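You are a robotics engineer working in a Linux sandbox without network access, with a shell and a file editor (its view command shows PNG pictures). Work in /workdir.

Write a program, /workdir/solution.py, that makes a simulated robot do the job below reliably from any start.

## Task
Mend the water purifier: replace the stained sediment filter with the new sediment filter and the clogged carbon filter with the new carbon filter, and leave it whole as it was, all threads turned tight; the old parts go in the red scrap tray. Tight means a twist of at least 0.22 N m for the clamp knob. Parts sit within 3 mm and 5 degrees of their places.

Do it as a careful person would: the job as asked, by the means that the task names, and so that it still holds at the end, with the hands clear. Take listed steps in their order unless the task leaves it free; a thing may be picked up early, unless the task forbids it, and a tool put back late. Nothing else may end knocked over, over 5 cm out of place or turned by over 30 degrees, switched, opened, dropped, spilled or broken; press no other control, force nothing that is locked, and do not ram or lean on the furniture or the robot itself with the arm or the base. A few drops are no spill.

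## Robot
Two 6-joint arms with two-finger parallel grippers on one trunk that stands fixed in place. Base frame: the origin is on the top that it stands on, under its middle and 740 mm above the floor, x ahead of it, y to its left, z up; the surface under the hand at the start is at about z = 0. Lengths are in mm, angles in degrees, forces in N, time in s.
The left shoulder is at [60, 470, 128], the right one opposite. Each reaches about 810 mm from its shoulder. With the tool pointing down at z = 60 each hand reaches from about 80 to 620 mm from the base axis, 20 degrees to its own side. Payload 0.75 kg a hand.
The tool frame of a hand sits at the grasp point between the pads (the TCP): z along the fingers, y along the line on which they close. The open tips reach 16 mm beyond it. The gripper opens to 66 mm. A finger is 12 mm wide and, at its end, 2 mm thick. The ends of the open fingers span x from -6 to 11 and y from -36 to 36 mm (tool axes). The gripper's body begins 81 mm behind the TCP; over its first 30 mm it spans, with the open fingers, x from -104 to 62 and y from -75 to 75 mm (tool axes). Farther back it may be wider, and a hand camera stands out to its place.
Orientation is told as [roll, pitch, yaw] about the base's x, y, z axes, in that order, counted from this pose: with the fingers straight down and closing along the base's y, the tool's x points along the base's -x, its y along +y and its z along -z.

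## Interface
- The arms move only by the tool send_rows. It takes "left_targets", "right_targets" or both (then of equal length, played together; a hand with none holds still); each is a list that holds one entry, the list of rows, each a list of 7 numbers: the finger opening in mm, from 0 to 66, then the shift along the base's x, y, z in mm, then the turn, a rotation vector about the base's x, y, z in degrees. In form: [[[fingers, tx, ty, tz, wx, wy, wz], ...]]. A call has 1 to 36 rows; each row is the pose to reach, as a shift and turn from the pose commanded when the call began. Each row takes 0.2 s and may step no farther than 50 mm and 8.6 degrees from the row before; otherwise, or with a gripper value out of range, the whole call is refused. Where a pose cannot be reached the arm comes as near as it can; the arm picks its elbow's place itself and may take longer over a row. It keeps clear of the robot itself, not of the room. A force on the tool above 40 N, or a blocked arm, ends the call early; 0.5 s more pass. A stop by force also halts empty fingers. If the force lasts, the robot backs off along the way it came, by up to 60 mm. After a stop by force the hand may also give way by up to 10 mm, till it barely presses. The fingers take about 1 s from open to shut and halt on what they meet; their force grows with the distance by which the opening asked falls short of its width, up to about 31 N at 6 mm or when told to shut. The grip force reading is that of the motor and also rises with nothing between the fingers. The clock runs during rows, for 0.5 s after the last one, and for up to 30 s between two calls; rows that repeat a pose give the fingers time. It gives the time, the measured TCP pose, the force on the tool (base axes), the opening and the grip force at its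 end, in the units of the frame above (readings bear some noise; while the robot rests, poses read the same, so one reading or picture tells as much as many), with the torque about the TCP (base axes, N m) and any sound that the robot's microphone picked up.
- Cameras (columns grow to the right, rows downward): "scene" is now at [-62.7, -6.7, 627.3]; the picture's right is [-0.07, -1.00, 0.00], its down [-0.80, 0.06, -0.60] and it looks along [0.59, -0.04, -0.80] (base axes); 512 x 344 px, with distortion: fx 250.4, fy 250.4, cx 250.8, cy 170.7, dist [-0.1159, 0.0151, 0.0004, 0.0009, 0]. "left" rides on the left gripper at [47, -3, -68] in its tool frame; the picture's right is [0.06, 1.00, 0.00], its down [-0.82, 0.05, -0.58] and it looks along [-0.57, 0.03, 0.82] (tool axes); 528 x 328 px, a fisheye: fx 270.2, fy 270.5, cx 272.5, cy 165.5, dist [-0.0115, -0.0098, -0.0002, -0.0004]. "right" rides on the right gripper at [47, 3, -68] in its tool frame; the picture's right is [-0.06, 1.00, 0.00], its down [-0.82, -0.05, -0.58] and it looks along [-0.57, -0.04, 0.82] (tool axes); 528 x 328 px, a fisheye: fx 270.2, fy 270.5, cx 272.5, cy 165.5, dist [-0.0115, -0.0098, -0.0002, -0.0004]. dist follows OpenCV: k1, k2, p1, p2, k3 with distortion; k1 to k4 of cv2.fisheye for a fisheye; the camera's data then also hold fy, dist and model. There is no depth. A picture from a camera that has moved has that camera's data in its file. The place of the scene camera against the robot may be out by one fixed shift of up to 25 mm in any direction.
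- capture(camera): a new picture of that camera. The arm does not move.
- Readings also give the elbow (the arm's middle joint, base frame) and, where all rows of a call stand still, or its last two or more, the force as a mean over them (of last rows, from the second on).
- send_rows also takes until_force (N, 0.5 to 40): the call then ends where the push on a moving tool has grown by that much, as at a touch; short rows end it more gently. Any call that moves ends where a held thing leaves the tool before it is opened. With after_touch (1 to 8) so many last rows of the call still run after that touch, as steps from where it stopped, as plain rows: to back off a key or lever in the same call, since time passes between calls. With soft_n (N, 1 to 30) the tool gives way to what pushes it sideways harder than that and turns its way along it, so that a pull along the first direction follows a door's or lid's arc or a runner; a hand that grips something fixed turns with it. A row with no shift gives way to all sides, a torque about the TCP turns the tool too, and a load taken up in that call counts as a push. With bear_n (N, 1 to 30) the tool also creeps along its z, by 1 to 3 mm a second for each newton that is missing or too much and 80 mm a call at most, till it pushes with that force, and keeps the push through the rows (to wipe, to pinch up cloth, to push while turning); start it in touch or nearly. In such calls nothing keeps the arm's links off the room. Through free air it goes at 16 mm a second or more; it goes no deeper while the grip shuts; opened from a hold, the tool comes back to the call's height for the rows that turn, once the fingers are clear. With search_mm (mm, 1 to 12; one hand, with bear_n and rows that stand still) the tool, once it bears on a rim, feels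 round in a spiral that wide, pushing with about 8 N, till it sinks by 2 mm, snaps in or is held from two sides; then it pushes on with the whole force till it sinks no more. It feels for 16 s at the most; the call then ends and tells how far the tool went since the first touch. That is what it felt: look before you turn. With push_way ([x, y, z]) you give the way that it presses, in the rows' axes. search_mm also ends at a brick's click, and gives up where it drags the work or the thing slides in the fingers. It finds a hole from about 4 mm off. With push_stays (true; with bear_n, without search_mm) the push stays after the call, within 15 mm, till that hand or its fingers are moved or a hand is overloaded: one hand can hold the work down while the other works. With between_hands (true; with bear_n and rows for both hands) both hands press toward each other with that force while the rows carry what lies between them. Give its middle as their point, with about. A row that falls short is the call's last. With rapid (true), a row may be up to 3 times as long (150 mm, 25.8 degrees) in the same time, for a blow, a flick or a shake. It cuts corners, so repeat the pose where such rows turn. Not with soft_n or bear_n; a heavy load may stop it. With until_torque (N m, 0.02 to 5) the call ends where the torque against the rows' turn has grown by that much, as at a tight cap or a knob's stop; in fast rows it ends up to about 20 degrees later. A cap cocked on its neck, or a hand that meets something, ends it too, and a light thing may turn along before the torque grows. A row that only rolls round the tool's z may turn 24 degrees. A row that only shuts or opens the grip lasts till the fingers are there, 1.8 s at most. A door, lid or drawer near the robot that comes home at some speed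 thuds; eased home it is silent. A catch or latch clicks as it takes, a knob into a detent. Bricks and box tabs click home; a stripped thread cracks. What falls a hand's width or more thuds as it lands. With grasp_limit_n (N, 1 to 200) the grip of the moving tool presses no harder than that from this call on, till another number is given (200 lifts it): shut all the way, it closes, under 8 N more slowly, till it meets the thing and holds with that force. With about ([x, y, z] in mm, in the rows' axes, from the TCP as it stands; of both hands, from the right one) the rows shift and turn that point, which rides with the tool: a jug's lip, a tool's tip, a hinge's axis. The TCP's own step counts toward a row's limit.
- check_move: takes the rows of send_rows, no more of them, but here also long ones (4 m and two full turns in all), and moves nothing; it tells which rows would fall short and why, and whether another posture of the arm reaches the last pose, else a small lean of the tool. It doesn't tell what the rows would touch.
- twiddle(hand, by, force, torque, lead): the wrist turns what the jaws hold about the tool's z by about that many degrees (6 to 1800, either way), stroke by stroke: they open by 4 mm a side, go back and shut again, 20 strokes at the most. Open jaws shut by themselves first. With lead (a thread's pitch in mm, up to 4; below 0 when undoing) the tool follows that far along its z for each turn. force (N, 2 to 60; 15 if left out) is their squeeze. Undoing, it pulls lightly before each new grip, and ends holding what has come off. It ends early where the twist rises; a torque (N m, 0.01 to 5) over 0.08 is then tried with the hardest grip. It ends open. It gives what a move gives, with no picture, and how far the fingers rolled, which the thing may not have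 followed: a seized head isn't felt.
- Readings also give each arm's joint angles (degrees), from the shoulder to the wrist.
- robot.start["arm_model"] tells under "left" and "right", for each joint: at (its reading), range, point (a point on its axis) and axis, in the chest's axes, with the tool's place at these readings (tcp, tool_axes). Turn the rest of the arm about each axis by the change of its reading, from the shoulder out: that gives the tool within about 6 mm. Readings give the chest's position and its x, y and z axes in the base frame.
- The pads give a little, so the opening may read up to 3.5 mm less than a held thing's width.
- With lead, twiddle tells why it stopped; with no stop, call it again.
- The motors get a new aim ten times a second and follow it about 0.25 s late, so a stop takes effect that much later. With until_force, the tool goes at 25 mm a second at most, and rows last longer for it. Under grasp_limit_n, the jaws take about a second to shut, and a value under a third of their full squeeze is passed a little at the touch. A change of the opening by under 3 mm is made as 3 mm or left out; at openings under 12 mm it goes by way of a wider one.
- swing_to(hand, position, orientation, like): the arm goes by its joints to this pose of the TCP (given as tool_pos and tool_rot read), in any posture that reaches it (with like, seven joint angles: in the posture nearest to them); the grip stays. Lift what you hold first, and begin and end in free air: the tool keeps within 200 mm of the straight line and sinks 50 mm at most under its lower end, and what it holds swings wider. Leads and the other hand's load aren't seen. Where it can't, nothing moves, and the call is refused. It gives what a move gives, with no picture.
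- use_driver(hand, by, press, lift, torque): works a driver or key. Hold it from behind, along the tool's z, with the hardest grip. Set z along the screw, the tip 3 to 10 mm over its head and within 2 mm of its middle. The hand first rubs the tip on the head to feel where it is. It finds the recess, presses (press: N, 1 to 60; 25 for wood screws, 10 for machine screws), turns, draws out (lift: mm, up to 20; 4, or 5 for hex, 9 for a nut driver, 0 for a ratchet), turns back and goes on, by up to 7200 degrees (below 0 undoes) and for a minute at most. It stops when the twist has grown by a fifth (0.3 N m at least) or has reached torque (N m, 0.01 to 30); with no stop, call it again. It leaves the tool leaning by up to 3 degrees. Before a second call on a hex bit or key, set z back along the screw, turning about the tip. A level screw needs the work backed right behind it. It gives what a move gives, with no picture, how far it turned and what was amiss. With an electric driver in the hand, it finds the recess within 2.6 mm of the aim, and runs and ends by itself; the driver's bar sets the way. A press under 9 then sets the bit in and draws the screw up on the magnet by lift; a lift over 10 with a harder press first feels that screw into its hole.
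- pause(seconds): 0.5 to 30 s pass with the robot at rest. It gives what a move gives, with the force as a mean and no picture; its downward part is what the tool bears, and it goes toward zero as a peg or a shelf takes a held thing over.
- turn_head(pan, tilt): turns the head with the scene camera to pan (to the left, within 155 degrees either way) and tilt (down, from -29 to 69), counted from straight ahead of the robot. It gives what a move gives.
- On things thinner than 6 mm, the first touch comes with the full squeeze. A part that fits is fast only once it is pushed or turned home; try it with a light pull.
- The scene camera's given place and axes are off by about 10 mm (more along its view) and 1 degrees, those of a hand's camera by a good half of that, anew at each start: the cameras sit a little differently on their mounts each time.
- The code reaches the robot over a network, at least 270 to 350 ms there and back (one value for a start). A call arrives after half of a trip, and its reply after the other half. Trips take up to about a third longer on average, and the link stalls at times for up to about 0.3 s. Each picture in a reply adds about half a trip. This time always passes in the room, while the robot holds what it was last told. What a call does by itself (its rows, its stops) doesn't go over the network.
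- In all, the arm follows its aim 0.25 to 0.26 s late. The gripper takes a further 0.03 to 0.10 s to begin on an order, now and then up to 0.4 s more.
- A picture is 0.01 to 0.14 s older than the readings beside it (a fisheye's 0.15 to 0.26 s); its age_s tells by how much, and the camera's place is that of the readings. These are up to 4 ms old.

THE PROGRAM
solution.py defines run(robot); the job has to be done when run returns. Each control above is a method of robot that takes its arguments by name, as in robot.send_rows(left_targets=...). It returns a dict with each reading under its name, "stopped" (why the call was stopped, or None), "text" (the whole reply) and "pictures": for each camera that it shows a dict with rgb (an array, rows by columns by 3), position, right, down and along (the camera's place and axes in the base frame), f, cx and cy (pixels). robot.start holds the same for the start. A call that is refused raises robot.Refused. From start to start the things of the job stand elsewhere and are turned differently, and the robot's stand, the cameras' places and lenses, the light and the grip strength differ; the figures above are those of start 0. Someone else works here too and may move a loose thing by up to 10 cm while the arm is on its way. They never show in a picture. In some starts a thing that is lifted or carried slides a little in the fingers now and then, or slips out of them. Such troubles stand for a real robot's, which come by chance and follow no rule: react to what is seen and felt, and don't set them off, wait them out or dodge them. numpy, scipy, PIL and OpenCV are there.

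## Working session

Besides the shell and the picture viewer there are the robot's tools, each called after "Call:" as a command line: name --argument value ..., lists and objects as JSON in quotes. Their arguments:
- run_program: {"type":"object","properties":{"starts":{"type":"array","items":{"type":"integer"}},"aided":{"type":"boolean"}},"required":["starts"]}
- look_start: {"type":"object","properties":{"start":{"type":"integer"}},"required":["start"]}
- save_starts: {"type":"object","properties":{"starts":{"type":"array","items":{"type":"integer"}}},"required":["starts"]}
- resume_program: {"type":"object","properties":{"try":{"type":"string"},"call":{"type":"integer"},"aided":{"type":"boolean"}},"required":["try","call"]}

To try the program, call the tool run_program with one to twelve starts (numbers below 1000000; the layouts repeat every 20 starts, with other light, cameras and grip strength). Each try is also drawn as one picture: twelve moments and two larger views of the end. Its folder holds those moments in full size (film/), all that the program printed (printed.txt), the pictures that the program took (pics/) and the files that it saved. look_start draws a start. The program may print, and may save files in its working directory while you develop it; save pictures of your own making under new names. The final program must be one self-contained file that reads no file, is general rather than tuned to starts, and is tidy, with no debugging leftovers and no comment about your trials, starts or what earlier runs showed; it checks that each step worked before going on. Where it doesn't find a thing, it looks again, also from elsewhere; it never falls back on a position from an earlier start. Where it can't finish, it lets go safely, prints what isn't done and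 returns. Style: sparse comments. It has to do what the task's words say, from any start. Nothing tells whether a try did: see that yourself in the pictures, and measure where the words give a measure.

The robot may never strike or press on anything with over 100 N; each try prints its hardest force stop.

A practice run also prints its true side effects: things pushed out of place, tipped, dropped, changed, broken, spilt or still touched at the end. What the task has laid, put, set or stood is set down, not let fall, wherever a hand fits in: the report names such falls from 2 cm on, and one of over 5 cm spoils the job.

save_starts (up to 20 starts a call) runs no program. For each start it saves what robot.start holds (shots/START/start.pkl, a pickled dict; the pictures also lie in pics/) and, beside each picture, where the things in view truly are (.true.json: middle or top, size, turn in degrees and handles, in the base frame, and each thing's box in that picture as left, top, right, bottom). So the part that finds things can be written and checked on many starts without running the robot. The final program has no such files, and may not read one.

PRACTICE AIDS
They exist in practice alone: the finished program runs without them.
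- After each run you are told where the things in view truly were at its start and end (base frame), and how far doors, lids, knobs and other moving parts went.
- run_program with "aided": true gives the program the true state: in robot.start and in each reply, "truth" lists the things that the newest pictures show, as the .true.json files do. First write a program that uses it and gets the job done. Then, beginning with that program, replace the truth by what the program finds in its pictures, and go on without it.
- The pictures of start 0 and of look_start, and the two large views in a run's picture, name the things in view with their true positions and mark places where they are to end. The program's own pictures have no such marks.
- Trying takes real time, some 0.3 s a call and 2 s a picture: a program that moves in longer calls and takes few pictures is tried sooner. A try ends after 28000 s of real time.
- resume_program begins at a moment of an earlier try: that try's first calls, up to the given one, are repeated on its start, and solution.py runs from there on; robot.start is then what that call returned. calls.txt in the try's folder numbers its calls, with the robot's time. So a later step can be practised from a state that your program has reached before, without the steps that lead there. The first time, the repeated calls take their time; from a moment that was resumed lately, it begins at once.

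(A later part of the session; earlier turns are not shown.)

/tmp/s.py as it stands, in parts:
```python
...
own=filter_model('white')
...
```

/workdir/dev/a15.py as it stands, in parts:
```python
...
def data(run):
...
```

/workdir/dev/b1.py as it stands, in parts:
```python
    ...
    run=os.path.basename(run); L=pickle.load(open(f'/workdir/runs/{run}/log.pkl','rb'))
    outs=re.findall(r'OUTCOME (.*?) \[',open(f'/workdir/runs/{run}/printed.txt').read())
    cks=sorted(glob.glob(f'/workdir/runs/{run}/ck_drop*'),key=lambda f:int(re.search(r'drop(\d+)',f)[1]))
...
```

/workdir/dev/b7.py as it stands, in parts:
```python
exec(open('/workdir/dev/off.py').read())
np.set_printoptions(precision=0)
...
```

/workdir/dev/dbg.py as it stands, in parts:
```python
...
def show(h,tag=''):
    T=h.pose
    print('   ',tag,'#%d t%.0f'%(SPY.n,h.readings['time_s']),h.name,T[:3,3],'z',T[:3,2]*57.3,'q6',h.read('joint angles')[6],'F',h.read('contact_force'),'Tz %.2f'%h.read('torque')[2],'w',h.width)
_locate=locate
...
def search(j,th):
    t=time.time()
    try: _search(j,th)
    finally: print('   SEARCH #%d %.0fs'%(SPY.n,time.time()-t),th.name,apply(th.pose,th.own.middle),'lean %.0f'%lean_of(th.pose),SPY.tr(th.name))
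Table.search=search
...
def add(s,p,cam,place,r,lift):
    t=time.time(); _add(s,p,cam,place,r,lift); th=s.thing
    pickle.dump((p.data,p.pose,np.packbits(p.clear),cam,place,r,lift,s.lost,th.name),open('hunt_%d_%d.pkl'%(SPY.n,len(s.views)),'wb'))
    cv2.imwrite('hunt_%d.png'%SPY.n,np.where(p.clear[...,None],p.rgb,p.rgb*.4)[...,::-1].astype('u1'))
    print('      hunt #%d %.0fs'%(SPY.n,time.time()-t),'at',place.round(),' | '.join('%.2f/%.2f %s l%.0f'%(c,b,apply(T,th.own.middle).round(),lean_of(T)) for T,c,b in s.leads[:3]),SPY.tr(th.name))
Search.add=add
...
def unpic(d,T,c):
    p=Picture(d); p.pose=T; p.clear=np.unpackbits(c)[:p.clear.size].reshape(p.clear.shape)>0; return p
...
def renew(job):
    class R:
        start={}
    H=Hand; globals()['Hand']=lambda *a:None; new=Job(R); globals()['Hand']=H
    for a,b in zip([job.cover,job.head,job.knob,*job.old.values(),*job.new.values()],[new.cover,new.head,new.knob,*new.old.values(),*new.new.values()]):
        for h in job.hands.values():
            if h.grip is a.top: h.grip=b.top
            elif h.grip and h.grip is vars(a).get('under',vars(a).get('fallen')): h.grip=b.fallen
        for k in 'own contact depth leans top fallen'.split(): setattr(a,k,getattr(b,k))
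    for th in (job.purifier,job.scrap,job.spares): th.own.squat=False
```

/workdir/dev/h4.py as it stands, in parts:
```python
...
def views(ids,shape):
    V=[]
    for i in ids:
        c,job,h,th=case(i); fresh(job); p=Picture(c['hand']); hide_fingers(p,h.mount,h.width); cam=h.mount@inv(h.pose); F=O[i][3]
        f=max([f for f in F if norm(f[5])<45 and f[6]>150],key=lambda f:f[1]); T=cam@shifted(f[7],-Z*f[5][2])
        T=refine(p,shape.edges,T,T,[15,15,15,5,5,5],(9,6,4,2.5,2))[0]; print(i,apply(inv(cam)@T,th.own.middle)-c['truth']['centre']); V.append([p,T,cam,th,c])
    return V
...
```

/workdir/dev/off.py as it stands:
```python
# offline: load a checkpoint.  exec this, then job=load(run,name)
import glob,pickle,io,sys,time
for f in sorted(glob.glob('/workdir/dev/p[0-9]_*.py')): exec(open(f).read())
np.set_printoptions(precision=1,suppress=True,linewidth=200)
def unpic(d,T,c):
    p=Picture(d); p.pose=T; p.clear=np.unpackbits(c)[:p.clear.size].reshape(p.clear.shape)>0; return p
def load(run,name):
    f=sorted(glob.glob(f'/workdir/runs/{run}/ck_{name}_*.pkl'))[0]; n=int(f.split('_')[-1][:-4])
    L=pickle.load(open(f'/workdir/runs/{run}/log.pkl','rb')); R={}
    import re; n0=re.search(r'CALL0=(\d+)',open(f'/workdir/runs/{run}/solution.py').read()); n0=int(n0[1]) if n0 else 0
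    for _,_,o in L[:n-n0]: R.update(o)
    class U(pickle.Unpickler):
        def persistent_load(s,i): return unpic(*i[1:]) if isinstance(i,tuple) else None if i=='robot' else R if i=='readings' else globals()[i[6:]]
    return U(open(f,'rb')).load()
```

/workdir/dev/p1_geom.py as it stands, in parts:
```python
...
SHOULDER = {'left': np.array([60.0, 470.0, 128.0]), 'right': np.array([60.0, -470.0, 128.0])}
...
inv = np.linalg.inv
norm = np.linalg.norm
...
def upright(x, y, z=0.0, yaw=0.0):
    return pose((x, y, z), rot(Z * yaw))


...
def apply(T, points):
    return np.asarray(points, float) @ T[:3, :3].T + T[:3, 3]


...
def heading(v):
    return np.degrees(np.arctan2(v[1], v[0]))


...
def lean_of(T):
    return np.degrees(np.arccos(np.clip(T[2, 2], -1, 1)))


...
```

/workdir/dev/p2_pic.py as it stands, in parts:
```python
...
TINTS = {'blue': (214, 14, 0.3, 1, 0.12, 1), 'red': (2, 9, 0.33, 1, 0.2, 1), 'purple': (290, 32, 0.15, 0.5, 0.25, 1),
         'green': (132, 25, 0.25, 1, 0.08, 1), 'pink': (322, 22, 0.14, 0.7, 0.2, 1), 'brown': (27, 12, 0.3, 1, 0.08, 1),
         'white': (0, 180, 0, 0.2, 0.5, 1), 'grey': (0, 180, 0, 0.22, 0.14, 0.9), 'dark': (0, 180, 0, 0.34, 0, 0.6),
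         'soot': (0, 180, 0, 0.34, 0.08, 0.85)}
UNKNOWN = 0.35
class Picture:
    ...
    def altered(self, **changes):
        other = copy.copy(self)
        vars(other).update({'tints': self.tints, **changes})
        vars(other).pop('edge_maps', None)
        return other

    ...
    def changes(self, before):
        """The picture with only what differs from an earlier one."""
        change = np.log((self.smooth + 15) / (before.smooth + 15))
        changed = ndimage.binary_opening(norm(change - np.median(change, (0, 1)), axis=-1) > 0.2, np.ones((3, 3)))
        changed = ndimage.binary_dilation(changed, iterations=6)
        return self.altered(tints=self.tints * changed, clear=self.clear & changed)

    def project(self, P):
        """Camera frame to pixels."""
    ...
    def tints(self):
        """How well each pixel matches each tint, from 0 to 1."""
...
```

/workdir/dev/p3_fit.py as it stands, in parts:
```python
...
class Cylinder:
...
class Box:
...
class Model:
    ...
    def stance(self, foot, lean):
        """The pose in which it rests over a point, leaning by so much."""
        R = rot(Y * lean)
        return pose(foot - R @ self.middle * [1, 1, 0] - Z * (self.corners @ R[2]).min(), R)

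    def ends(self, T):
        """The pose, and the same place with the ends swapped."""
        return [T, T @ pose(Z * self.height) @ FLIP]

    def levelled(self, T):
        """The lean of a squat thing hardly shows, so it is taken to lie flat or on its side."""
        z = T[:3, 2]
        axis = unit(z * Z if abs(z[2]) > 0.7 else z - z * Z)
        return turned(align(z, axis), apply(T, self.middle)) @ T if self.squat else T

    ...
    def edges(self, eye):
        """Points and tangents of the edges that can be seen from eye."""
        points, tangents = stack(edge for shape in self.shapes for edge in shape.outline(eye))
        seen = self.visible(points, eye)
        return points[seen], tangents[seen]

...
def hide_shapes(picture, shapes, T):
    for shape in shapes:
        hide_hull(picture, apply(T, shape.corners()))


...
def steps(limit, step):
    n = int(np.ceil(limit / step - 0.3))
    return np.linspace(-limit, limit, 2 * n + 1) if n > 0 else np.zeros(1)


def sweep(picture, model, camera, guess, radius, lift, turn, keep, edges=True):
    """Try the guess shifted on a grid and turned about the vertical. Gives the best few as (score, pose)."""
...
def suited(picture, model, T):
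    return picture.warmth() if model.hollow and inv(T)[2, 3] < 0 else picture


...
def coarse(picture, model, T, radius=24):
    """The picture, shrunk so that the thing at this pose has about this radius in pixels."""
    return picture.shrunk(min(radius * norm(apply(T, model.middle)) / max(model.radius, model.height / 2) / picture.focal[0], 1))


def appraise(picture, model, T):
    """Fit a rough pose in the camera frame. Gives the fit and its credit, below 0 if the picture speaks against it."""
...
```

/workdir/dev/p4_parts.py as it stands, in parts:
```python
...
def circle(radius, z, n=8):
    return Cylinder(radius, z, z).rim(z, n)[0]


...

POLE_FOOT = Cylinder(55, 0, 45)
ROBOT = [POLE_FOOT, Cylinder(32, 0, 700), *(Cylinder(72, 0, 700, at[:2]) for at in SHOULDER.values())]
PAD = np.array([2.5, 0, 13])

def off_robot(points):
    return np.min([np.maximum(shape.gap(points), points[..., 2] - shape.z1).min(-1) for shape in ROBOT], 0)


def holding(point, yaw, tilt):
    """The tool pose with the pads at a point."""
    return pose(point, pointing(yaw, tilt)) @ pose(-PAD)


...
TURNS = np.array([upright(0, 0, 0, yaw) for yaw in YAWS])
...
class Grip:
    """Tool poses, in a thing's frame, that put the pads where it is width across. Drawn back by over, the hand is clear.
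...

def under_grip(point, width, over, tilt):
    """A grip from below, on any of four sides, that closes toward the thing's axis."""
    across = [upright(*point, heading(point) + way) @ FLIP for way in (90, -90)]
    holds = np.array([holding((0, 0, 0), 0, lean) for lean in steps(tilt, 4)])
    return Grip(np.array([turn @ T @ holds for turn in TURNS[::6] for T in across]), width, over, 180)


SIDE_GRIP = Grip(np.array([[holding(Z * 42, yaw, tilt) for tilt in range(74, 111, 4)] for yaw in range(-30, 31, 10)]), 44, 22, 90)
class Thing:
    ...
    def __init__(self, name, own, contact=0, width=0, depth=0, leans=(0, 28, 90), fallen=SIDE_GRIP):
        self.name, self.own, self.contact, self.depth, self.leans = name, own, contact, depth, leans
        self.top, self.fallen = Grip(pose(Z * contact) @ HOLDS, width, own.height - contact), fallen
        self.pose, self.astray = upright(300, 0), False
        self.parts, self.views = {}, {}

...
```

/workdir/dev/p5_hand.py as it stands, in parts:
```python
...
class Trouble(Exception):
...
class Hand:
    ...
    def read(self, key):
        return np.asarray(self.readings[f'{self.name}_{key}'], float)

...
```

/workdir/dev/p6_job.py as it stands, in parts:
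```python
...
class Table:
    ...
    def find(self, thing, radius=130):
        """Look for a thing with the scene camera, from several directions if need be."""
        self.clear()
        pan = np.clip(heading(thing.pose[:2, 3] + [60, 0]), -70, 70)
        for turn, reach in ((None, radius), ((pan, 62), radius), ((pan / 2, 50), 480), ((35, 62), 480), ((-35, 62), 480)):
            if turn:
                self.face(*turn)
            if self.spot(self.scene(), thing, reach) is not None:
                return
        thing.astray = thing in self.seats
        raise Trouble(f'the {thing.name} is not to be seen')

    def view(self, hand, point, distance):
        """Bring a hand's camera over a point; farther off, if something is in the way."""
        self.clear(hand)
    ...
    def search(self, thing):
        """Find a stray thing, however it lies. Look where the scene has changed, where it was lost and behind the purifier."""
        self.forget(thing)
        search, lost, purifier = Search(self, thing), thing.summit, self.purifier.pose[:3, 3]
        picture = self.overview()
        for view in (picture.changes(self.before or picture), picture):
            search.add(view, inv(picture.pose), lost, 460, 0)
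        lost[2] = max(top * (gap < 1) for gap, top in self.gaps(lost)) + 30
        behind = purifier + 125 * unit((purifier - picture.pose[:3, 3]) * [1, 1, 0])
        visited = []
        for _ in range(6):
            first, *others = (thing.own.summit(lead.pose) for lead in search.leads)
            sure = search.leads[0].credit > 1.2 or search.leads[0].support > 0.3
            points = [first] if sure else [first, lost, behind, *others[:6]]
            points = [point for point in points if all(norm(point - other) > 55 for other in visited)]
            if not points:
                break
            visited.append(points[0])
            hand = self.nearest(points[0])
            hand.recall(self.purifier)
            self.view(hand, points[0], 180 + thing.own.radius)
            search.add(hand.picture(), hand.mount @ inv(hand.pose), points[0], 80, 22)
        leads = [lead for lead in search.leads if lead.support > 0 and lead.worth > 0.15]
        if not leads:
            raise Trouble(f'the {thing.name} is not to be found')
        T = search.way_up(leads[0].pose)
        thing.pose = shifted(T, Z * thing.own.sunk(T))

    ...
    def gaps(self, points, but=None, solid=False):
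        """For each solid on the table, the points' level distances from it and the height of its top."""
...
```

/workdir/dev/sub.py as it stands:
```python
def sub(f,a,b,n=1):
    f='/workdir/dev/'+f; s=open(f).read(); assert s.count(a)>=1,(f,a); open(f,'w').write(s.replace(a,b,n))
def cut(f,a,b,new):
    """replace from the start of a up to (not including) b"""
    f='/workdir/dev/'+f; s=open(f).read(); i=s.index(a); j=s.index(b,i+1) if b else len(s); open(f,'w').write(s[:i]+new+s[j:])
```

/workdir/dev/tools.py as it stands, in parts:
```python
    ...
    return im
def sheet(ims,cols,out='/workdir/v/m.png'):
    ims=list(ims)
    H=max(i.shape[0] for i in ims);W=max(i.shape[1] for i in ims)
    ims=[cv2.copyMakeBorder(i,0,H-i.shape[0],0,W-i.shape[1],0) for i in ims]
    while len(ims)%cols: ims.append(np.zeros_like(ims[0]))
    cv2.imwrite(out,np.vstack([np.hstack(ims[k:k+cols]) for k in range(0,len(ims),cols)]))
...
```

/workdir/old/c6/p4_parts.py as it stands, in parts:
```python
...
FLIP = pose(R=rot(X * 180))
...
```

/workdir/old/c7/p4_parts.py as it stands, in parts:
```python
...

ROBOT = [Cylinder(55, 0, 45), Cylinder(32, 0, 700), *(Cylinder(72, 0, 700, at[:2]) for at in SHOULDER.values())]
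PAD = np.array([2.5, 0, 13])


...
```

```bash
cd /workdir && cat > dev/p6_a_search.py <<'E'
# ---------------------------------------------------------------- stray things

class Lead(collections.namedtuple('Lead', 'pose credit support doubt')):
    """How a stray thing may lie. The credit sums all pictures; the support is that of the best close one."""

    @property
    def worth(self):
        return self.credit + self.support - self.doubt


class Search:
    def __init__(self, table, thing):
        self.table, self.thing, self.model, self.lost = table, thing, thing.model, thing.summit
        self.views, self.leads = [], []

    def masked(self, picture, camera):
        """The picture with only the tints of the bare table, and with only those of the purifier's top."""
        low, top = copy.copy(picture), copy.copy(picture)
        hide_shapes(low, [POLE_FOOT], camera)
        for other in self.table.standing:
            hide_shapes(low, [shape for shape in other.model.shapes if shape.solid and shape.z1 > 10], camera @ other.pose)
        hide_shapes(top, [Box(self.model.radius * 3 + 12, 132, 132 + self.model.height)], camera @ self.table.purifier.pose)
        return [picture.altered(tints=np.where(shown, picture.tints, UNKNOWN)) for shown in (low.clear, ~top.clear)]

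    def doubt(self, T):
        """Grows if the thing would lie inside a solid, hang in the air, have gone far, or be where it was missed."""
        ground = lambda points: np.max([top * (gap == 0) for gap, top in self.table.gaps(points, solid=True)], 0)
        points, summit = apply(T, np.vstack([points for _, points in self.model.spots])), self.model.summit(T)
        buried = (points[:, 2] < ground(points) - 12) | (off_robot(points[:, None]) < -12)
        afloat = np.clip((apply(T, self.model.corners)[:, 2].min() - ground(summit) - 20) / 25, 0, 1)
        missed = sum(norm(summit - place) < 45 for place in self.thing.missed)
        return buried.mean() + afloat + max(norm((summit - self.lost)[:2]) - 150, 0) / 700 + missed / 2

    def weigh(self, view, T, radius):
        camera, low, high = view
        picture = high if apply(T, self.model.corners)[:, 2].min() > 90 else low
        if radius:
            T = sweep(coarse(picture, self.model, camera @ T), self.model, camera, T, radius, 0, 0, 1)[0][1]
        T, credit = appraise(picture, self.model, camera @ T)
        T = self.model.levelled(inv(camera) @ T)
        return Lead(T, credit, max(credit * picture.fisheye, 0), self.doubt(T))

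    def guesses(self, view, place, radius, lift):
        """Rough poses that suit a view: on the table round a place, and on the purifier."""
        camera, low, high = view
        model, seat = self.model, (self.table.purifier.pose @ self.table.seats[self.thing])[:3, 3]
        grounds = [(low, place * [1, 1, 0], radius, lift, self.thing.leans)]
        if norm((seat - place)[:2]) < radius + 60:
            grounds.append((high if seat[2] > 90 else low, seat, 90, 20, (0, 15) if model.period else self.thing.leans))
        for picture, foot, radius, lift, leans in grounds:
            for lean in leans:
                T, turn = model.stance(foot, lean), 90 if lean == 90 and not model.period else 180
                small = coarse(suited(picture, model, camera @ T), model, camera @ T, 18 if model.squat else 24)
                yield from (guess for _, guess in sweep(small, model, camera, T, radius, lift, turn, 3))

    def best(self, leads, count):
        """The best leads, but only a few for any one place."""
        kept = []
        for lead in sorted(leads, key=lambda lead: -lead.worth):
            if sum(norm(self.model.summit(lead.pose) - self.model.summit(other.pose)) < 45 for other in kept) < 4:
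                kept.append(lead)
        return kept[:count]

    def add(self, picture, camera, place, radius, lift):
        view, leads = (camera, *self.masked(picture, camera)), []
        for old in self.leads:
            new = self.weigh(view, old.pose, 25)
            leads.append((new if new.credit - new.doubt > old.support - old.doubt else old)._replace(credit=old.credit + new.credit))
        for new in self.best([self.weigh(view, T, 0) for T in self.guesses(view, place, radius, lift)], 7):
            leads.append(new._replace(credit=new.credit + sum(self.weigh(other, new.pose, 25).credit for other in self.views)))
        self.views.append(view)
        self.leads = self.best(leads, 12)

    def way_up(self, T):
        """A round thing looks much the same from both ends, and its plain top fits even where the sole is up."""
        credit = lambda end: max(self.weigh(view, end, 25).credit for view in self.views[2:]) - 0.06 * end[2, 2]
        return T if self.model.period else max(self.model.ends(T), key=credit)
E
python3 - <<'E'
exec(open('/workdir/dev/sub.py').read())
sub('p4_parts.py',"""def under_grip(point, width, over, tilt):
    \"\"\"A grip from below, on any of four sides, that closes toward the thing's axis.\"\"\"
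    across = [upright(*point, heading(point) + way) @ FLIP for way in (90, -90)]
    holds = np.array([holding((0, 0, 0), 0, lean) for lean in steps(tilt, 4)])
    return Grip(np.array([turn @ T @ holds for turn in TURNS[::6] for T in across]), width, over, 180)
""","""def under_grip(point, width, over, tilt):
    \"\"\"A grip from below that closes toward the thing's axis: on any of four sides or, on the axis, any way round.\"\"\"
    across = [upright(*point, heading(point) + way) @ FLIP for way in (90, -90)]
    holds = np.array([holding((0, 0, 0), 0, lean) for lean in steps(tilt, 4)])
    turns = TURNS[::6] if any(point[:2]) else TURNS[:12]
    return Grip(np.array([turn @ T @ holds for turn in turns for T in across]), width, over, 180)
""")
sub('p4_parts.py',"self.parts, self.views = {}, {}","self.parts, self.views, self.missed = {}, {}, []")
sub('p6_job.py',"""        thing.astray = thing in self.seats
        raise Trouble(f'the {hand.name} hand cannot make out the {thing.name}')

    def nearest""","""        thing.astray = thing in self.seats
        thing.missed.append(thing.summit)
        raise Trouble(f'the {hand.name} hand cannot make out the {thing.name}')

    def nearest""")
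sub('p6_job.py',"""        self.forget(thing)

    def forget""","""        self.forget(thing)
        thing.missed = []

    def forget""")
sub('p6_job.py',"sure = search.leads[0].credit > 1.2 or search.leads[0].support > 0.3","sure = search.leads[0].worth > 1.2 or search.leads[0].support - search.leads[0].doubt > 0.3")
sub('dbg.py',"'%.2f/%.2f %s l%.0f'%(c,b,apply(T,th.own.middle).round(),lean_of(T)) for T,c,b in s.leads[:3]","'%.2f/%.2f/%.1f %s l%.0f'%(c,b,d,apply(T,th.own.middle).round(),lean_of(T)) for T,c,b,d in s.leads[:3]")
sub('dbg.py',"    for th in (job.purifier,job.scrap,job.spares): th.own.squat=False","    for th in (job.purifier,job.scrap,job.spares): th.own.squat=False\n    for th in (job.purifier,job.scrap,job.spares,*job.seats): th.missed=getattr(th,'missed',[])")
E
cat > dev/rehunt.py <<'E'
# replay the saved search views:  rehunt.py run ...
exec(open('/workdir/dev/off.py').read())
import re
def loadn(f):
    class U(pickle.Unpickler):
        def persistent_load(s,i): return unpic(*i[1:]) if isinstance(i,tuple) else None if i=='robot' else {} if i=='readings' else globals()[i[6:]]
    return U(open(f,'rb')).load()
for run in sys.argv[1:]:
    H=sorted((tuple(map(int,re.findall(r'hunt_(\d+)_(\d+)',f)[0])),f) for f in glob.glob(f'/workdir/runs/{run}/hunt_*_*.pkl'))
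    C=sorted((int(f.split('_')[-1][:-4]),f) for f in glob.glob(f'/workdir/runs/{run}/ck_trouble_*.pkl')); P=open(f'/workdir/runs/{run}/printed.txt').read()
    for (n,k),f in H:
        d,T,c,cam,place,r,lift,lost,name=pickle.load(open(f,'rb')); p=unpic(d,T,c)
        if k==1:
            job=loadn([g for m,g in C if m<n][-1]); th=[t for t in job.seats if t.name==name][0]; th.missed=[]; th.astray=True; job.forget(th)
            S=Search(job,th); S.lost=lost; print(run,name,'truth',re.search(r'hunt #%d .*? (\S+\[[^\]]*\]y\S*)?$'%n,P,re.M)[1])
            if job.before is not None: p=unpic(d,T,np.packbits(Picture(d).clear)).changes(job.before)
        t=time.time(); S.add(p,cam,place,r,lift)
        print('   #%d %.0fs'%(n,time.time()-t),' | '.join('%.2f/%.2f/%.1f %s l%.0f'%(c,b,d,apply(T,th.own.middle).round(),lean_of(T)) for T,c,b,d in S.leads[:5]),flush=True)
E
(python3 dev/rehunt.py 064_start66 062_start66 > /tmp/a.txt 2>&1 &) ; python3 dev/rehunt.py 067_start69 065_start68 > /tmp/b.txt 2>&1; sleep 5; cat /tmp/a.txt /tmp/b.txt | cut -c1-220
```

```text
064_start66 clamp knob truth clamknob[211, -250, 17]y-43t90
   #204 2s 0.25/0.00/0.0 [ 224. -247.   17.] l90 | 0.16/0.00/0.0 [ 228. -244.   10.] l0 | 0.06/0.00/0.0 [ 230. -246.   10.] l180 | 0.05/0.00/0.0 [197. -23. 142.] l0 | 0.09/0.00/0.0 [260.   6. 167.] l0
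   #204 4s 0.45/0.00/0.0 [ 223. -247.   18.] l90 | 0.32/0.00/0.0 [ 228. -244.   10.] l0 | 0.32/0.00/0.0 [ 227. -243.   11.] l0 | 0.16/0.00/0.0 [197. -23. 142.] l0 | 0.18/0.00/0.0 [260.   6. 167.] l0
   #206 11s 0.45/0.00/0.0 [ 223. -247.   18.] l90 | 0.32/0.00/0.0 [ 228. -244.   10.] l0 | 0.32/0.00/0.0 [ 227. -243.   11.] l0 | 0.14/0.19/0.0 [226. -72.  21.] l90 | 0.27/0.26/0.3 [228. -78.  -4.] l90
064_start66 clamp knob truth clamknob[211, -250, 17]y-43t90
   #217 2s 0.31/0.00/0.0 [185. -26. 159.] l90 | 0.17/0.00/0.1 [ 229. -244.    9.] l0 | 0.06/0.00/0.0 [200. -24. 142.] l0 | 0.11/0.00/0.1 [ 223. -243.   17.] l90 | 0.02/0.00/0.0 [270.   6. 156.] l180
   #217 5s 0.63/0.00/0.0 [206. -43. 158.] l90 | 0.57/0.00/0.0 [176. -29. 151.] l90 | 0.51/0.00/0.0 [201. -42. 170.] l90 | 0.34/0.00/0.1 [ 228. -244.   10.] l0 | 0.33/0.00/0.1 [ 229. -244.    9.] l0
   #219 12s 0.57/0.00/0.0 [206. -43. 158.] l90 | 0.49/0.00/0.0 [201. -42. 170.] l90 | 0.29/0.11/0.0 [262. -15. 168.] l0 | 0.28/0.11/0.0 [263. -14. 166.] l0 | 0.18/0.20/0.0 [207. -46. 139.] l180
   #222 17s 0.49/0.00/0.0 [201. -42. 170.] l90 | 0.48/0.00/0.0 [206. -43. 158.] l90 | 0.18/0.20/0.0 [207. -46. 139.] l180 | 0.32/0.02/0.0 [207. -47. 149.] l0 | 0.22/0.11/0.0 [262. -15. 168.] l0
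064_start66 clamp knob truth clamknob[211, -250, 17]y-43t90
   #234 3s 0.15/0.00/0.0 [173. -30. 158.] l90 | 0.16/0.00/0.1 [ 228. -243.   11.] l0 | 0.12/0.00/0.1 [ 222. -242.   19.] l90 | 0.02/0.00/0.0 [202. -25. 143.] l0 | 0.10/0.00/0.1 [265.   6. 142.] l0
   #234 6s 0.62/0.00/0.0 [175. -29. 151.] l90 | 0.50/0.00/0.0 [172. -29. 159.] l90 | 0.43/0.00/0.0 [202. -42. 171.] l90 | 0.34/0.00/0.1 [ 228. -243.   11.] l0 | 0.33/0.00/0.1 [ 227. -243.   12.] l0
   #236 12s 0.34/0.10/0.0 [201. -44. 143.] l0 | 0.38/0.00/0.0 [175. -29. 151.] l90 | 0.24/0.09/0.0 [202. -43. 138.] l0 | 0.34/0.00/0.1 [ 228. -243.   11.] l0 | 0.33/0.00/0.1 [ 227. -243.   12.] l0
   #239 16s 0.34/0.10/0.0 [201. -44. 143.] l0 | 0.38/0.00/0.0 [175. -29. 151.] l90 | 0.24/0.09/0.0 [202. -43. 138.] l0 | 0.27/0.17/0.2 [278. -15. 149.] l90 | 0.34/0.00/0.1 [ 228. -243.   11.] l0
062_start66 clamp knob truth clamknob[252, -36, 145]y-176t0
   #96 3s 0.63/0.00/0.0 [253. -29. 159.] l0 | 0.51/0.00/0.0 [255. -27. 155.] l90 | 0.49/0.00/0.0 [257. -30. 158.] l180 | 0.10/0.00/0.0 [260.   7. 168.] l0 | -0.04/-0.00/0.0 [369. -40.  22.] l90
   #96 6s 1.26/0.00/0.0 [253. -29. 159.] l0 | 1.26/0.00/0.0 [261. -30. 148.] l0 | 1.02/0.00/0.0 [253. -27. 158.] l90 | 1.02/0.00/0.0 [255. -27. 155.] l90 | 0.40/0.00/0.0 [213. -31. 151.] l90
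067_start69 clamp knob truth clamknob[121, 187, 17]y29t90
   #279 2s 0.21/0.00/0.4 [  18. -532.   23.] l90 | 0.21/0.00/0.5 [   8. -518.    7.] l0 | 0.25/0.00/0.5 [  17. -528.   13.] l180 | 0.15/0.00/0.5 [107. 210.   6.] l0 | 0.08/0.00/0.5 [107. 209.   9.] l180
   #279 4s 0.41/0.00/0.4 [  17. -529.   27.] l90 | 0.48/0.00/0.5 [  17. -528.   13.] l180 | 0.43/0.00/0.5 [548. 142.  19.] l90 | 0.45/0.00/0.5 [  17. -527.   10.] l0 | 0.30/0.00/0.5 [108. 210.   3.] l0
   #281 10s 0.27/0.20/0.1 [234. -74.   3.] l90 | 0.10/0.18/0.1 [267. -14. 174.] l0 | 0.48/0.00/0.4 [  -8. -534.   13.] l180 | 0.45/0.00/0.4 [  -8. -539.   10.] l0 | 0.03/0.03/0.0 [225. -90.  37.] l90
   #284 8s 0.20/0.20/0.1 [234. -74.   3.] l90 | 0.10/0.18/0.1 [267. -14. 174.] l0 | 0.48/0.00/0.4 [  -8. -534.   13.] l180 | 0.07/0.03/0.0 [225. -90.  37.] l90 | 0.45/0.00/0.4 [  -8. -539.   10.] l0
   #288 17s 0.20/0.20/0.1 [234. -74.   3.] l90 | 0.04/0.18/0.1 [267. -14. 174.] l0 | 0.48/0.00/0.4 [ -26. -515.   13.] l180 | 0.07/0.03/0.0 [225. -90.  37.] l90 | 0.45/0.00/0.4 [ -26. -521.   10.] l0
067_start69 clamp knob truth clamknob[121, 187, 17]y29t90
   #300 3s 0.05/0.00/0.2 [111. 202.   9.] l180 | 0.14/0.00/0.4 [106. 209.   9.] l0 | 0.25/0.00/0.5 [   2. -530.   17.] l90 | 0.27/0.00/0.6 [  26. -534.   10.] l0 | 0.28/0.00/1.0 [  37. -522.   12.] l180
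   #300 4s 0.43/0.00/0.4 [550. 142.  17.] l90 | 0.38/0.00/0.4 [550. 139.  18.] l90 | 0.49/0.00/0.5 [  23. -540.   18.] l90 | 0.35/0.00/0.4 [554. 170.   7.] l180 | 0.56/0.00/0.6 [  26. -534.   10.] l0
   #302 12s 0.59/0.17/0.3 [538. 151.  15.] l90 | 0.53/0.18/0.3 [531. 154.   1.] l180 | 0.15/0.21/0.0 [240. -80.  30.] l90 | 0.33/0.25/0.3 [249. -80.  -1.] l90 | 0.45/0.08/0.4 [533. 165.  21.] l90
   #305 13s 0.43/0.33/0.1 [240. -74.  19.] l90 | 0.38/0.29/0.1 [240. -74.  28.] l90 | 0.59/0.17/0.3 [538. 151.  15.] l90 | 0.39/0.25/0.3 [249. -80.  -1.] l90 | 0.53/0.18/0.3 [531. 154.   1.] l180
067_start69 clamp knob truth clamknob[121, 187, 17]y29t90
   #309 2s 0.28/0.00/0.5 [   2. -529.   18.] l90 | 0.30/0.00/0.7 [  28. -534.    9.] l180 | 0.21/0.00/0.6 [  27. -534.   12.] l0 | 0.13/0.00/0.7 [  63. -540.   14.] l0 | 0.01/0.00/0.7 [  63. -540.   14.] l180
   #309 4s 0.42/0.00/0.4 [550. 142.  17.] l90 | 0.55/0.00/0.5 [  23. -539.   23.] l90 | 0.36/0.00/0.4 [550. 139.  18.] l90 | 0.35/0.00/0.4 [554. 170.   8.] l180 | 0.30/0.00/0.4 [550. 170.   5.] l0
065_start68 clamp knob truth clamknob[302, 503, 11]y133t180
   #207 3s 0.48/0.00/0.4 [292. 496.   8.] l0 | 0.40/0.00/0.4 [295. 501.   8.] l180 | 0.37/0.00/0.4 [290. 496.  15.] l90 | 0.33/0.00/0.4 [289. 494.  14.] l90 | -0.04/-0.00/0.3 [254. 433.  10.] l0
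   #207 8s 0.97/0.00/0.4 [292. 496.   8.] l0 | 0.97/0.00/0.4 [294. 499.   4.] l0 | 0.77/0.00/0.4 [295. 501.   8.] l180 | 0.77/0.00/0.4 [298. 505.   3.] l180 | 0.36/0.00/0.3 [557. 146.  10.] l0
   #210 10s 1.46/0.49/0.4 [301. 500.   7.] l0 | 1.46/0.49/0.4 [301. 500.   7.] l0 | 1.46/0.49/0.4 [301. 500.   7.] l0 | 1.32/0.53/0.4 [301. 500.  11.] l180 | 0.36/0.00/0.3 [532. 121.  10.] l0
```

```bash
cd /workdir && cat > /tmp/t.py <<'E'
import sys; sys.argv=['x']
exec(open('/workdir/dev/rehunt.py').read())
run='064_start66'
job=loadn(f'/workdir/runs/{run}/ck_trouble_215.pkl'); th=job.knob; th.missed=[]
d,T,c,cam,place,r,lift,lost,name=pickle.load(open(f'/workdir/runs/{run}/hunt_217_2.pkl','rb')); p=unpic(d,T,c)
S=Search(job,th); low,high=S.masked(p,cam); S.add(p,cam,place,r,lift)
im=cv2.resize(d['rgb'],None,fx=6,fy=6,interpolation=cv2.INTER_CUBIC)
k=list(TINTS).index('dark')
ims=[im.copy()]+[cv2.cvtColor(cv2.resize((q.tints[k]*255).astype('u1'),None,fx=6,fy=6,interpolation=cv2.INTER_NEAREST),cv2.COLOR_GRAY2RGB) for q in (low,high)]
ims.append(cv2.resize(job.before.data['rgb'],None,fx=6,fy=6,interpolation=cv2.INTER_CUBIC))
for L in S.leads[:1]+S.leads[4:5]:
    print(L.credit,apply(L.pose,th.own.middle),lean_of(L.pose))
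    C=cam@L.pose
    for u in p.project(apply(C,S.model.edges(inv(C)[:3,3])[0])): cv2.circle(ims[0],tuple(((u+.5)*6).astype(int)),1,(0,255,0),-1)
ims=[x[600:1250,1250:2250] for x in ims]
cv2.imwrite('/workdir/v/m.png',cv2.resize(np.vstack([np.hstack(ims[:2]),np.hstack(ims[2:])]),None,fx=.75,fy=.75)[...,::-1])
E
python3 /tmp/t.py
```

```text
Traceback (most recent call last):
  File "/tmp/t.py", line 10, in <module>
    ims.append(cv2.resize(job.before.data['rgb'],None,fx=6,fy=6,interpolation=cv2.INTER_CUBIC))
                          ^^^^^^^^^^^^^^^
AttributeError: 'Picture' object has no attribute 'data'
```

View /workdir/v/m.png

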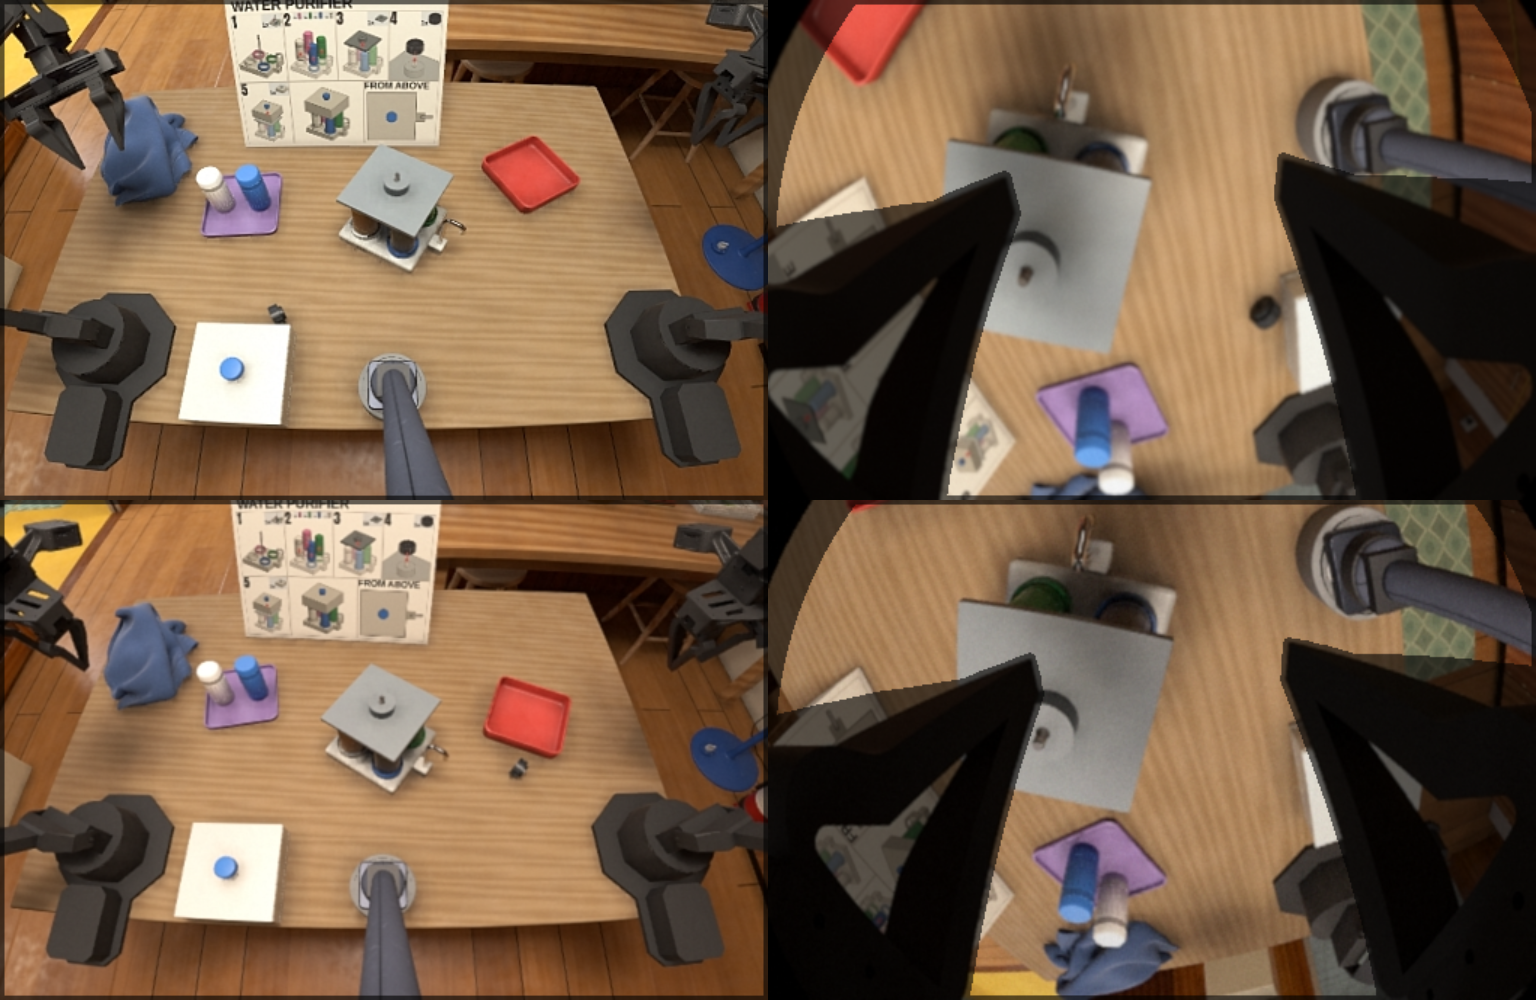

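```bash
cd /workdir && sed -i "s/job.before.data\['rgb'\]/job.before.rgb.astype('u1')/" /tmp/t.py && python3 /tmp/t.py
```

```text
0.3117957674709996 [175.6 -29.  150.5] 90.00000000005731
-0.014625032121005004 [269.8   6.  155.6] 179.99999829245272
```

View /workdir/v/m.png

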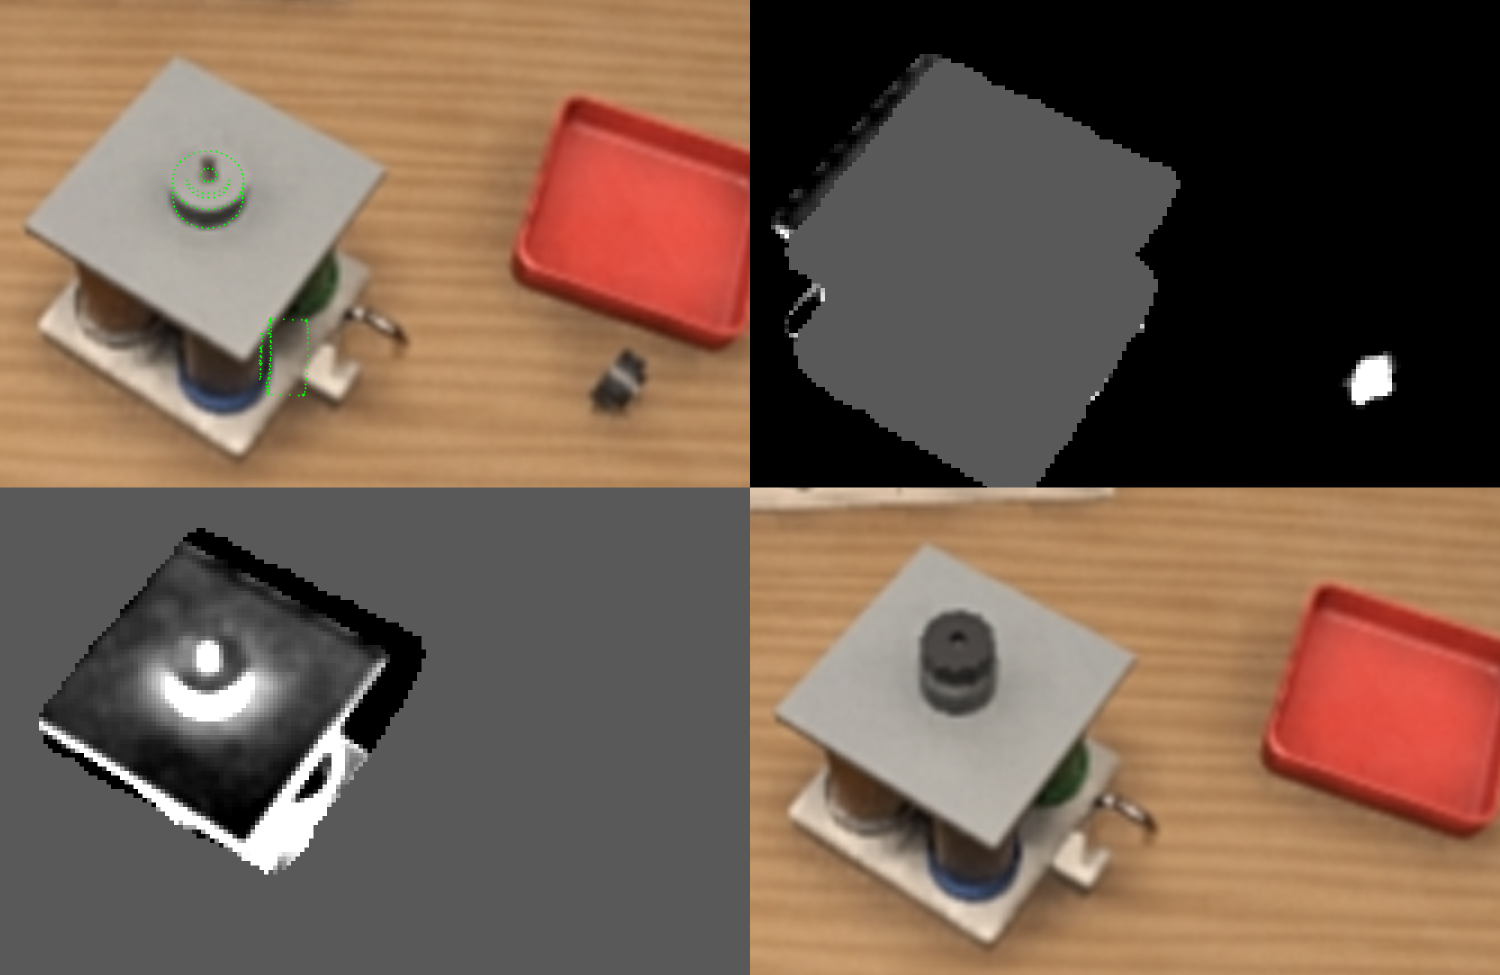

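```bash
cd /workdir && python3 - <<'E'
exec(open('/workdir/dev/sub.py').read())
sub('p6_a_search.py',"Box(self.model.radius * 3 + 12, 132, 132 + self.model.height)","Box(2.8 * self.model.radius, 132, 132 + self.model.height)")
sub('p6_a_search.py',"hide_shapes(low, [POLE_FOOT], camera)","hide_shapes(low, ROBOT_FEET, camera)")
sub('p4_parts.py',"""POLE_FOOT = Cylinder(55, 0, 45)
ROBOT = [POLE_FOOT, Cylinder(32, 0, 700), *(Cylinder(72, 0, 700, at[:2]) for at in SHOULDER.values())]
""","""ROBOT = [Cylinder(55, 0, 45), Cylinder(32, 0, 700), *(Cylinder(72, 0, 700, at[:2]) for at in SHOULDER.values())]
ROBOT_FEET = [ROBOT[0], *(Cylinder(80, 0, 100, at[:2]) for at in SHOULDER.values())]
""")
E
(python3 dev/rehunt.py 064_start66 062_start66 > /tmp/a.txt 2>&1 &) ; python3 dev/rehunt.py 067_start69 063_start67 > /tmp/b.txt 2>&1; sleep 5; cat /tmp/a.txt /tmp/b.txt | cut -c1-170
```

```text
064_start66 clamp knob truth clamknob[211, -250, 17]y-43t90
   #204 3s 0.25/0.00/0.0 [ 224. -247.   17.] l90 | 0.16/0.00/0.0 [ 228. -244.   10.] l0 | 0.06/0.00/0.0 [ 230. -246.   10.] l180 | 0.09/0.00/0.0 [260.   6. 167.] l0 | -0.
   #204 7s 0.45/0.00/0.0 [ 223. -247.   18.] l90 | 0.45/0.00/0.0 [ 224. -247.   17.] l90 | 0.32/0.00/0.0 [ 228. -244.   10.] l0 | 0.32/0.00/0.0 [ 227. -243.   11.] l0 | 0
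   #206 15s 0.31/0.31/0.1 [234. -76.  -4.] l0 | 0.45/0.00/0.0 [ 223. -247.   18.] l90 | 0.45/0.00/0.0 [ 224. -247.   17.] l90 | 0.32/0.00/0.0 [ 228. -244.   10.] l0 | 0.3
064_start66 clamp knob truth clamknob[211, -250, 17]y-43t90
   #217 3s 0.17/0.00/0.1 [ 229. -244.    9.] l0 | 0.11/0.00/0.1 [ 223. -243.   17.] l90 | 0.00/0.00/0.0 [200. -24. 142.] l0 | 0.02/0.00/0.0 [270.   6. 156.] l180 | 0.10/0
   #217 6s 0.34/0.00/0.1 [ 228. -244.   10.] l0 | 0.33/0.00/0.1 [ 229. -244.    9.] l0 | 0.20/0.00/0.0 [259.   7. 156.] l180 | 0.24/0.00/0.1 [ 222. -244.   17.] l90 | 0.1
   #219 14s 0.29/0.11/0.0 [262. -15. 168.] l0 | 0.27/0.11/0.0 [263. -13. 165.] l0 | 0.26/0.11/0.0 [262. -15. 168.] l0 | 0.15/0.13/0.0 [208. -45. 135.] l0 | 0.34/0.00/0.1 
   #222 17s 0.22/0.11/0.0 [262. -15. 168.] l0 | 0.19/0.11/0.0 [263. -13. 165.] l0 | 0.19/0.11/0.0 [262. -15. 168.] l0 | 0.15/0.13/0.0 [208. -45. 135.] l0 | 0.26/0.04/0.0 
064_start66 clamp knob truth clamknob[211, -250, 17]y-43t90
   #234 3s 0.16/0.00/0.1 [ 228. -243.   11.] l0 | 0.07/0.00/0.0 [179. -31. 147.] l90 | 0.12/0.00/0.1 [ 222. -242.   19.] l90 | -0.01/-0.00/0.0 [202. -25. 143.] l0 | 0.10/
   #234 6s 0.34/0.00/0.1 [ 228. -243.   11.] l0 | 0.33/0.00/0.1 [ 227. -243.   12.] l0 | 0.25/0.00/0.0 [178. -30. 150.] l90 | 0.25/0.00/0.1 [ 221. -243.   19.] l90 | 0.15
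   #236 14s 0.34/0.00/0.1 [ 228. -243.   11.] l0 | 0.33/0.00/0.1 [ 227. -243.   12.] l0 | 0.18/0.01/0.0 [263.  -9. 159.] l0 | 0.17/0.02/0.0 [262. -11. 162.] l0 | 0.17/0.0
   #239 20s 0.27/0.17/0.2 [278. -15. 149.] l90 | 0.34/0.00/0.1 [ 228. -243.   11.] l0 | 0.33/0.00/0.1 [ 227. -243.   12.] l0 | 0.14/0.32/0.3 [319. -64.  58.] l90 | 0.25/0
062_start66 clamp knob truth clamknob[252, -36, 145]y-176t0
   #96 3s 0.63/0.00/0.0 [253. -29. 159.] l0 | 0.51/0.00/0.0 [255. -27. 155.] l90 | 0.49/0.00/0.0 [257. -30. 158.] l180 | 0.10/0.00/0.0 [260.   7. 168.] l0 | -0.04/-0.00/0
   #96 6s 1.27/0.00/0.0 [253. -29. 159.] l0 | 1.27/0.00/0.0 [261. -30. 148.] l0 | 1.02/0.00/0.0 [253. -27. 158.] l90 | 1.02/0.00/0.0 [255. -27. 155.] l90 | -0.01/-0.00/0.
   #98 15s 1.70/0.41/0.0 [259. -40. 147.] l0 | 1.68/0.41/0.0 [259. -40. 147.] l0 | 1.67/0.41/0.0 [259. -40. 147.] l0 | 1.39/0.12/0.0 [268. -14. 167.] l0 | 0.31/0.33/0.2 [
067_start69 clamp knob truth clamknob[121, 187, 17]y29t90
   #279 3s 0.15/0.00/0.5 [107. 210.   6.] l0 | 0.01/0.00/0.4 [110. 200.  16.] l90 | 0.08/0.00/0.5 [107. 209.   9.] l180 | -0.09/-0.00/0.3 [  16. -537.   20.] l90 | -0.10/
   #279 6s 0.43/0.00/0.5 [548. 142.  19.] l90 | -0.13/0.00/0.0 [217. -37. 150.] l90 | 0.30/0.00/0.5 [108. 210.   3.] l0 | 0.29/0.00/0.5 [564. 119.  21.] l90 | 0.26/0.00/0
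   #281 15s 0.27/0.20/0.1 [234. -74.   3.] l90 | 0.10/0.18/0.1 [267. -14. 174.] l0 | 0.03/0.03/0.0 [225. -90.  37.] l90 | 0.50/0.00/0.5 [108. 210.   3.] l0 | 0.01/0.10/0.
   #284 11s 0.20/0.20/0.1 [234. -74.   3.] l90 | 0.10/0.18/0.1 [267. -14. 174.] l0 | 0.07/0.03/0.0 [225. -90.  37.] l90 | 0.50/0.00/0.5 [108. 210.   3.] l0 | 0.01/0.10/0.
   #288 19s 0.20/0.20/0.1 [234. -74.   3.] l90 | 0.04/0.18/0.1 [267. -14. 174.] l0 | 0.07/0.03/0.0 [225. -90.  37.] l90 | 0.50/0.00/0.5 [108. 210.   3.] l0 | 0.05/0.00/0.
067_start69 clamp knob truth clamknob[121, 187, 17]y29t90
   #300 3s 0.05/0.00/0.2 [111. 202.   9.] l180 | 0.05/0.00/0.3 [106. 209.  15.] l90 | 0.14/0.00/0.4 [106. 209.   9.] l0 | -0.00/-0.00/0.3 [ 129. -412.   12.] l0 | -0.06/-
   #300 5s 0.43/0.00/0.4 [550. 142.  17.] l90 | 0.38/0.00/0.4 [550. 139.  18.] l90 | 0.35/0.00/0.4 [554. 170.   7.] l180 | 0.28/0.00/0.4 [107. 210.   7.] l0 | -0.14/0.00/
   #302 13s 0.59/0.17/0.3 [538. 151.  15.] l90 | 0.53/0.18/0.3 [531. 154.   1.] l180 | 0.15/0.21/0.0 [240. -80.  30.] l90 | 0.33/0.25/0.3 [249. -80.  -1.] l90 | 0.45/0.08
   #305 16s 0.43/0.33/0.1 [240. -74.  19.] l90 | 0.38/0.29/0.1 [240. -74.  28.] l90 | 0.59/0.17/0.3 [538. 151.  15.] l90 | 0.39/0.25/0.3 [249. -80.  -1.] l90 | 0.53/0.18/
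067_start69 clamp knob truth clamknob[121, 187, 17]y29t90
   #309 3s 0.06/0.00/0.2 [111. 202.   9.] l180 | 0.04/0.00/0.3 [105. 209.  16.] l90 | 0.04/0.00/0.3 [ 128. -412.   12.] l0 | 0.15/0.00/0.4 [106. 209.   9.] l0 | 0.01/0.00
   #309 7s 0.42/0.00/0.4 [550. 142.  17.] l90 | 0.36/0.00/0.4 [550. 139.  18.] l90 | 0.35/0.00/0.4 [554. 170.   8.] l180 | 0.30/0.00/0.4 [550. 170.   5.] l0 | 0.29/0.00/0
063_start67 clamp knob truth clamknob[219, -137, 11]y17t180
   #103 4s 0.37/0.00/0.0 [ 231. -140.    7.] l180 | 0.36/0.00/0.0 [ 228. -139.   10.] l0 | 0.30/0.00/0.0 [ 224. -136.   21.] l90 | 0.23/0.00/0.0 [ 224. -142.   18.] l90 |
   #103 7s 0.74/0.00/0.0 [ 232. -141.    5.] l180 | 0.74/0.00/0.0 [ 231. -140.    7.] l180 | 0.73/0.00/0.0 [ 228. -139.   10.] l0 | 0.73/0.00/0.0 [ 228. -138.   10.] l0 |
   #106 18s 1.34/0.60/0.0 [ 227. -143.    5.] l180 | 1.33/0.59/0.0 [ 227. -143.    5.] l180 | 1.32/0.59/0.0 [ 227. -143.    5.] l180 | 1.29/0.56/0.0 [ 227. -144.    2.] l
063_start67 clamp knob truth clamknob[219, -137, 11]y17t180
   #113 4s 0.37/0.00/0.0 [ 228. -139.   10.] l0 | 0.34/0.00/0.0 [ 231. -140.    8.] l180 | 0.28/0.00/0.0 [ 220. -143.   20.] l90 | 0.11/0.00/0.0 [ 236. -166.   21.] l90 |
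   #113 7s 0.74/0.00/0.0 [ 228. -138.   10.] l0 | 0.74/0.00/0.0 [ 228. -139.   10.] l0 | 0.56/0.00/0.0 [ 218. -143.   22.] l90 | 0.56/0.00/0.3 [ 238. -137.    6.] l180 | 
   #116 15s 1.37/0.64/0.0 [ 227. -143.    4.] l180 | 1.28/0.57/0.0 [ 227. -143.    0.] l0 | 1.29/0.56/0.0 [ 227. -143.    2.] l0 | 1.29/0.55/0.0 [ 227. -143.    2.] l0 | 
063_start67 clamp knob truth clamknob[219, -137, 11]y17t180
   #123 3s 0.37/0.00/0.0 [ 228. -139.    9.] l0 | 0.34/0.00/0.0 [ 230. -140.    9.] l180 | 0.29/0.00/0.0 [ 220. -144.   20.] l90 | 0.12/0.00/0.0 [ 236. -166.   21.] l90 |
   #123 6s 0.74/0.00/0.0 [ 228. -139.   10.] l0 | 0.74/0.00/0.0 [ 228. -139.    9.] l0 | 0.70/0.00/0.1 [ 233. -139.    8.] l180 | 0.55/0.00/0.0 [ 220. -144.   19.] l90 | 
   #126 15s 1.33/0.58/0.0 [ 228. -143.    4.] l180 | 1.28/0.58/0.0 [ 227. -143.    5.] l180 | 1.28/0.57/0.0 [ 227. -143.    1.] l0 | 1.29/0.55/0.0 [ 226. -143.    3.] l0 
```

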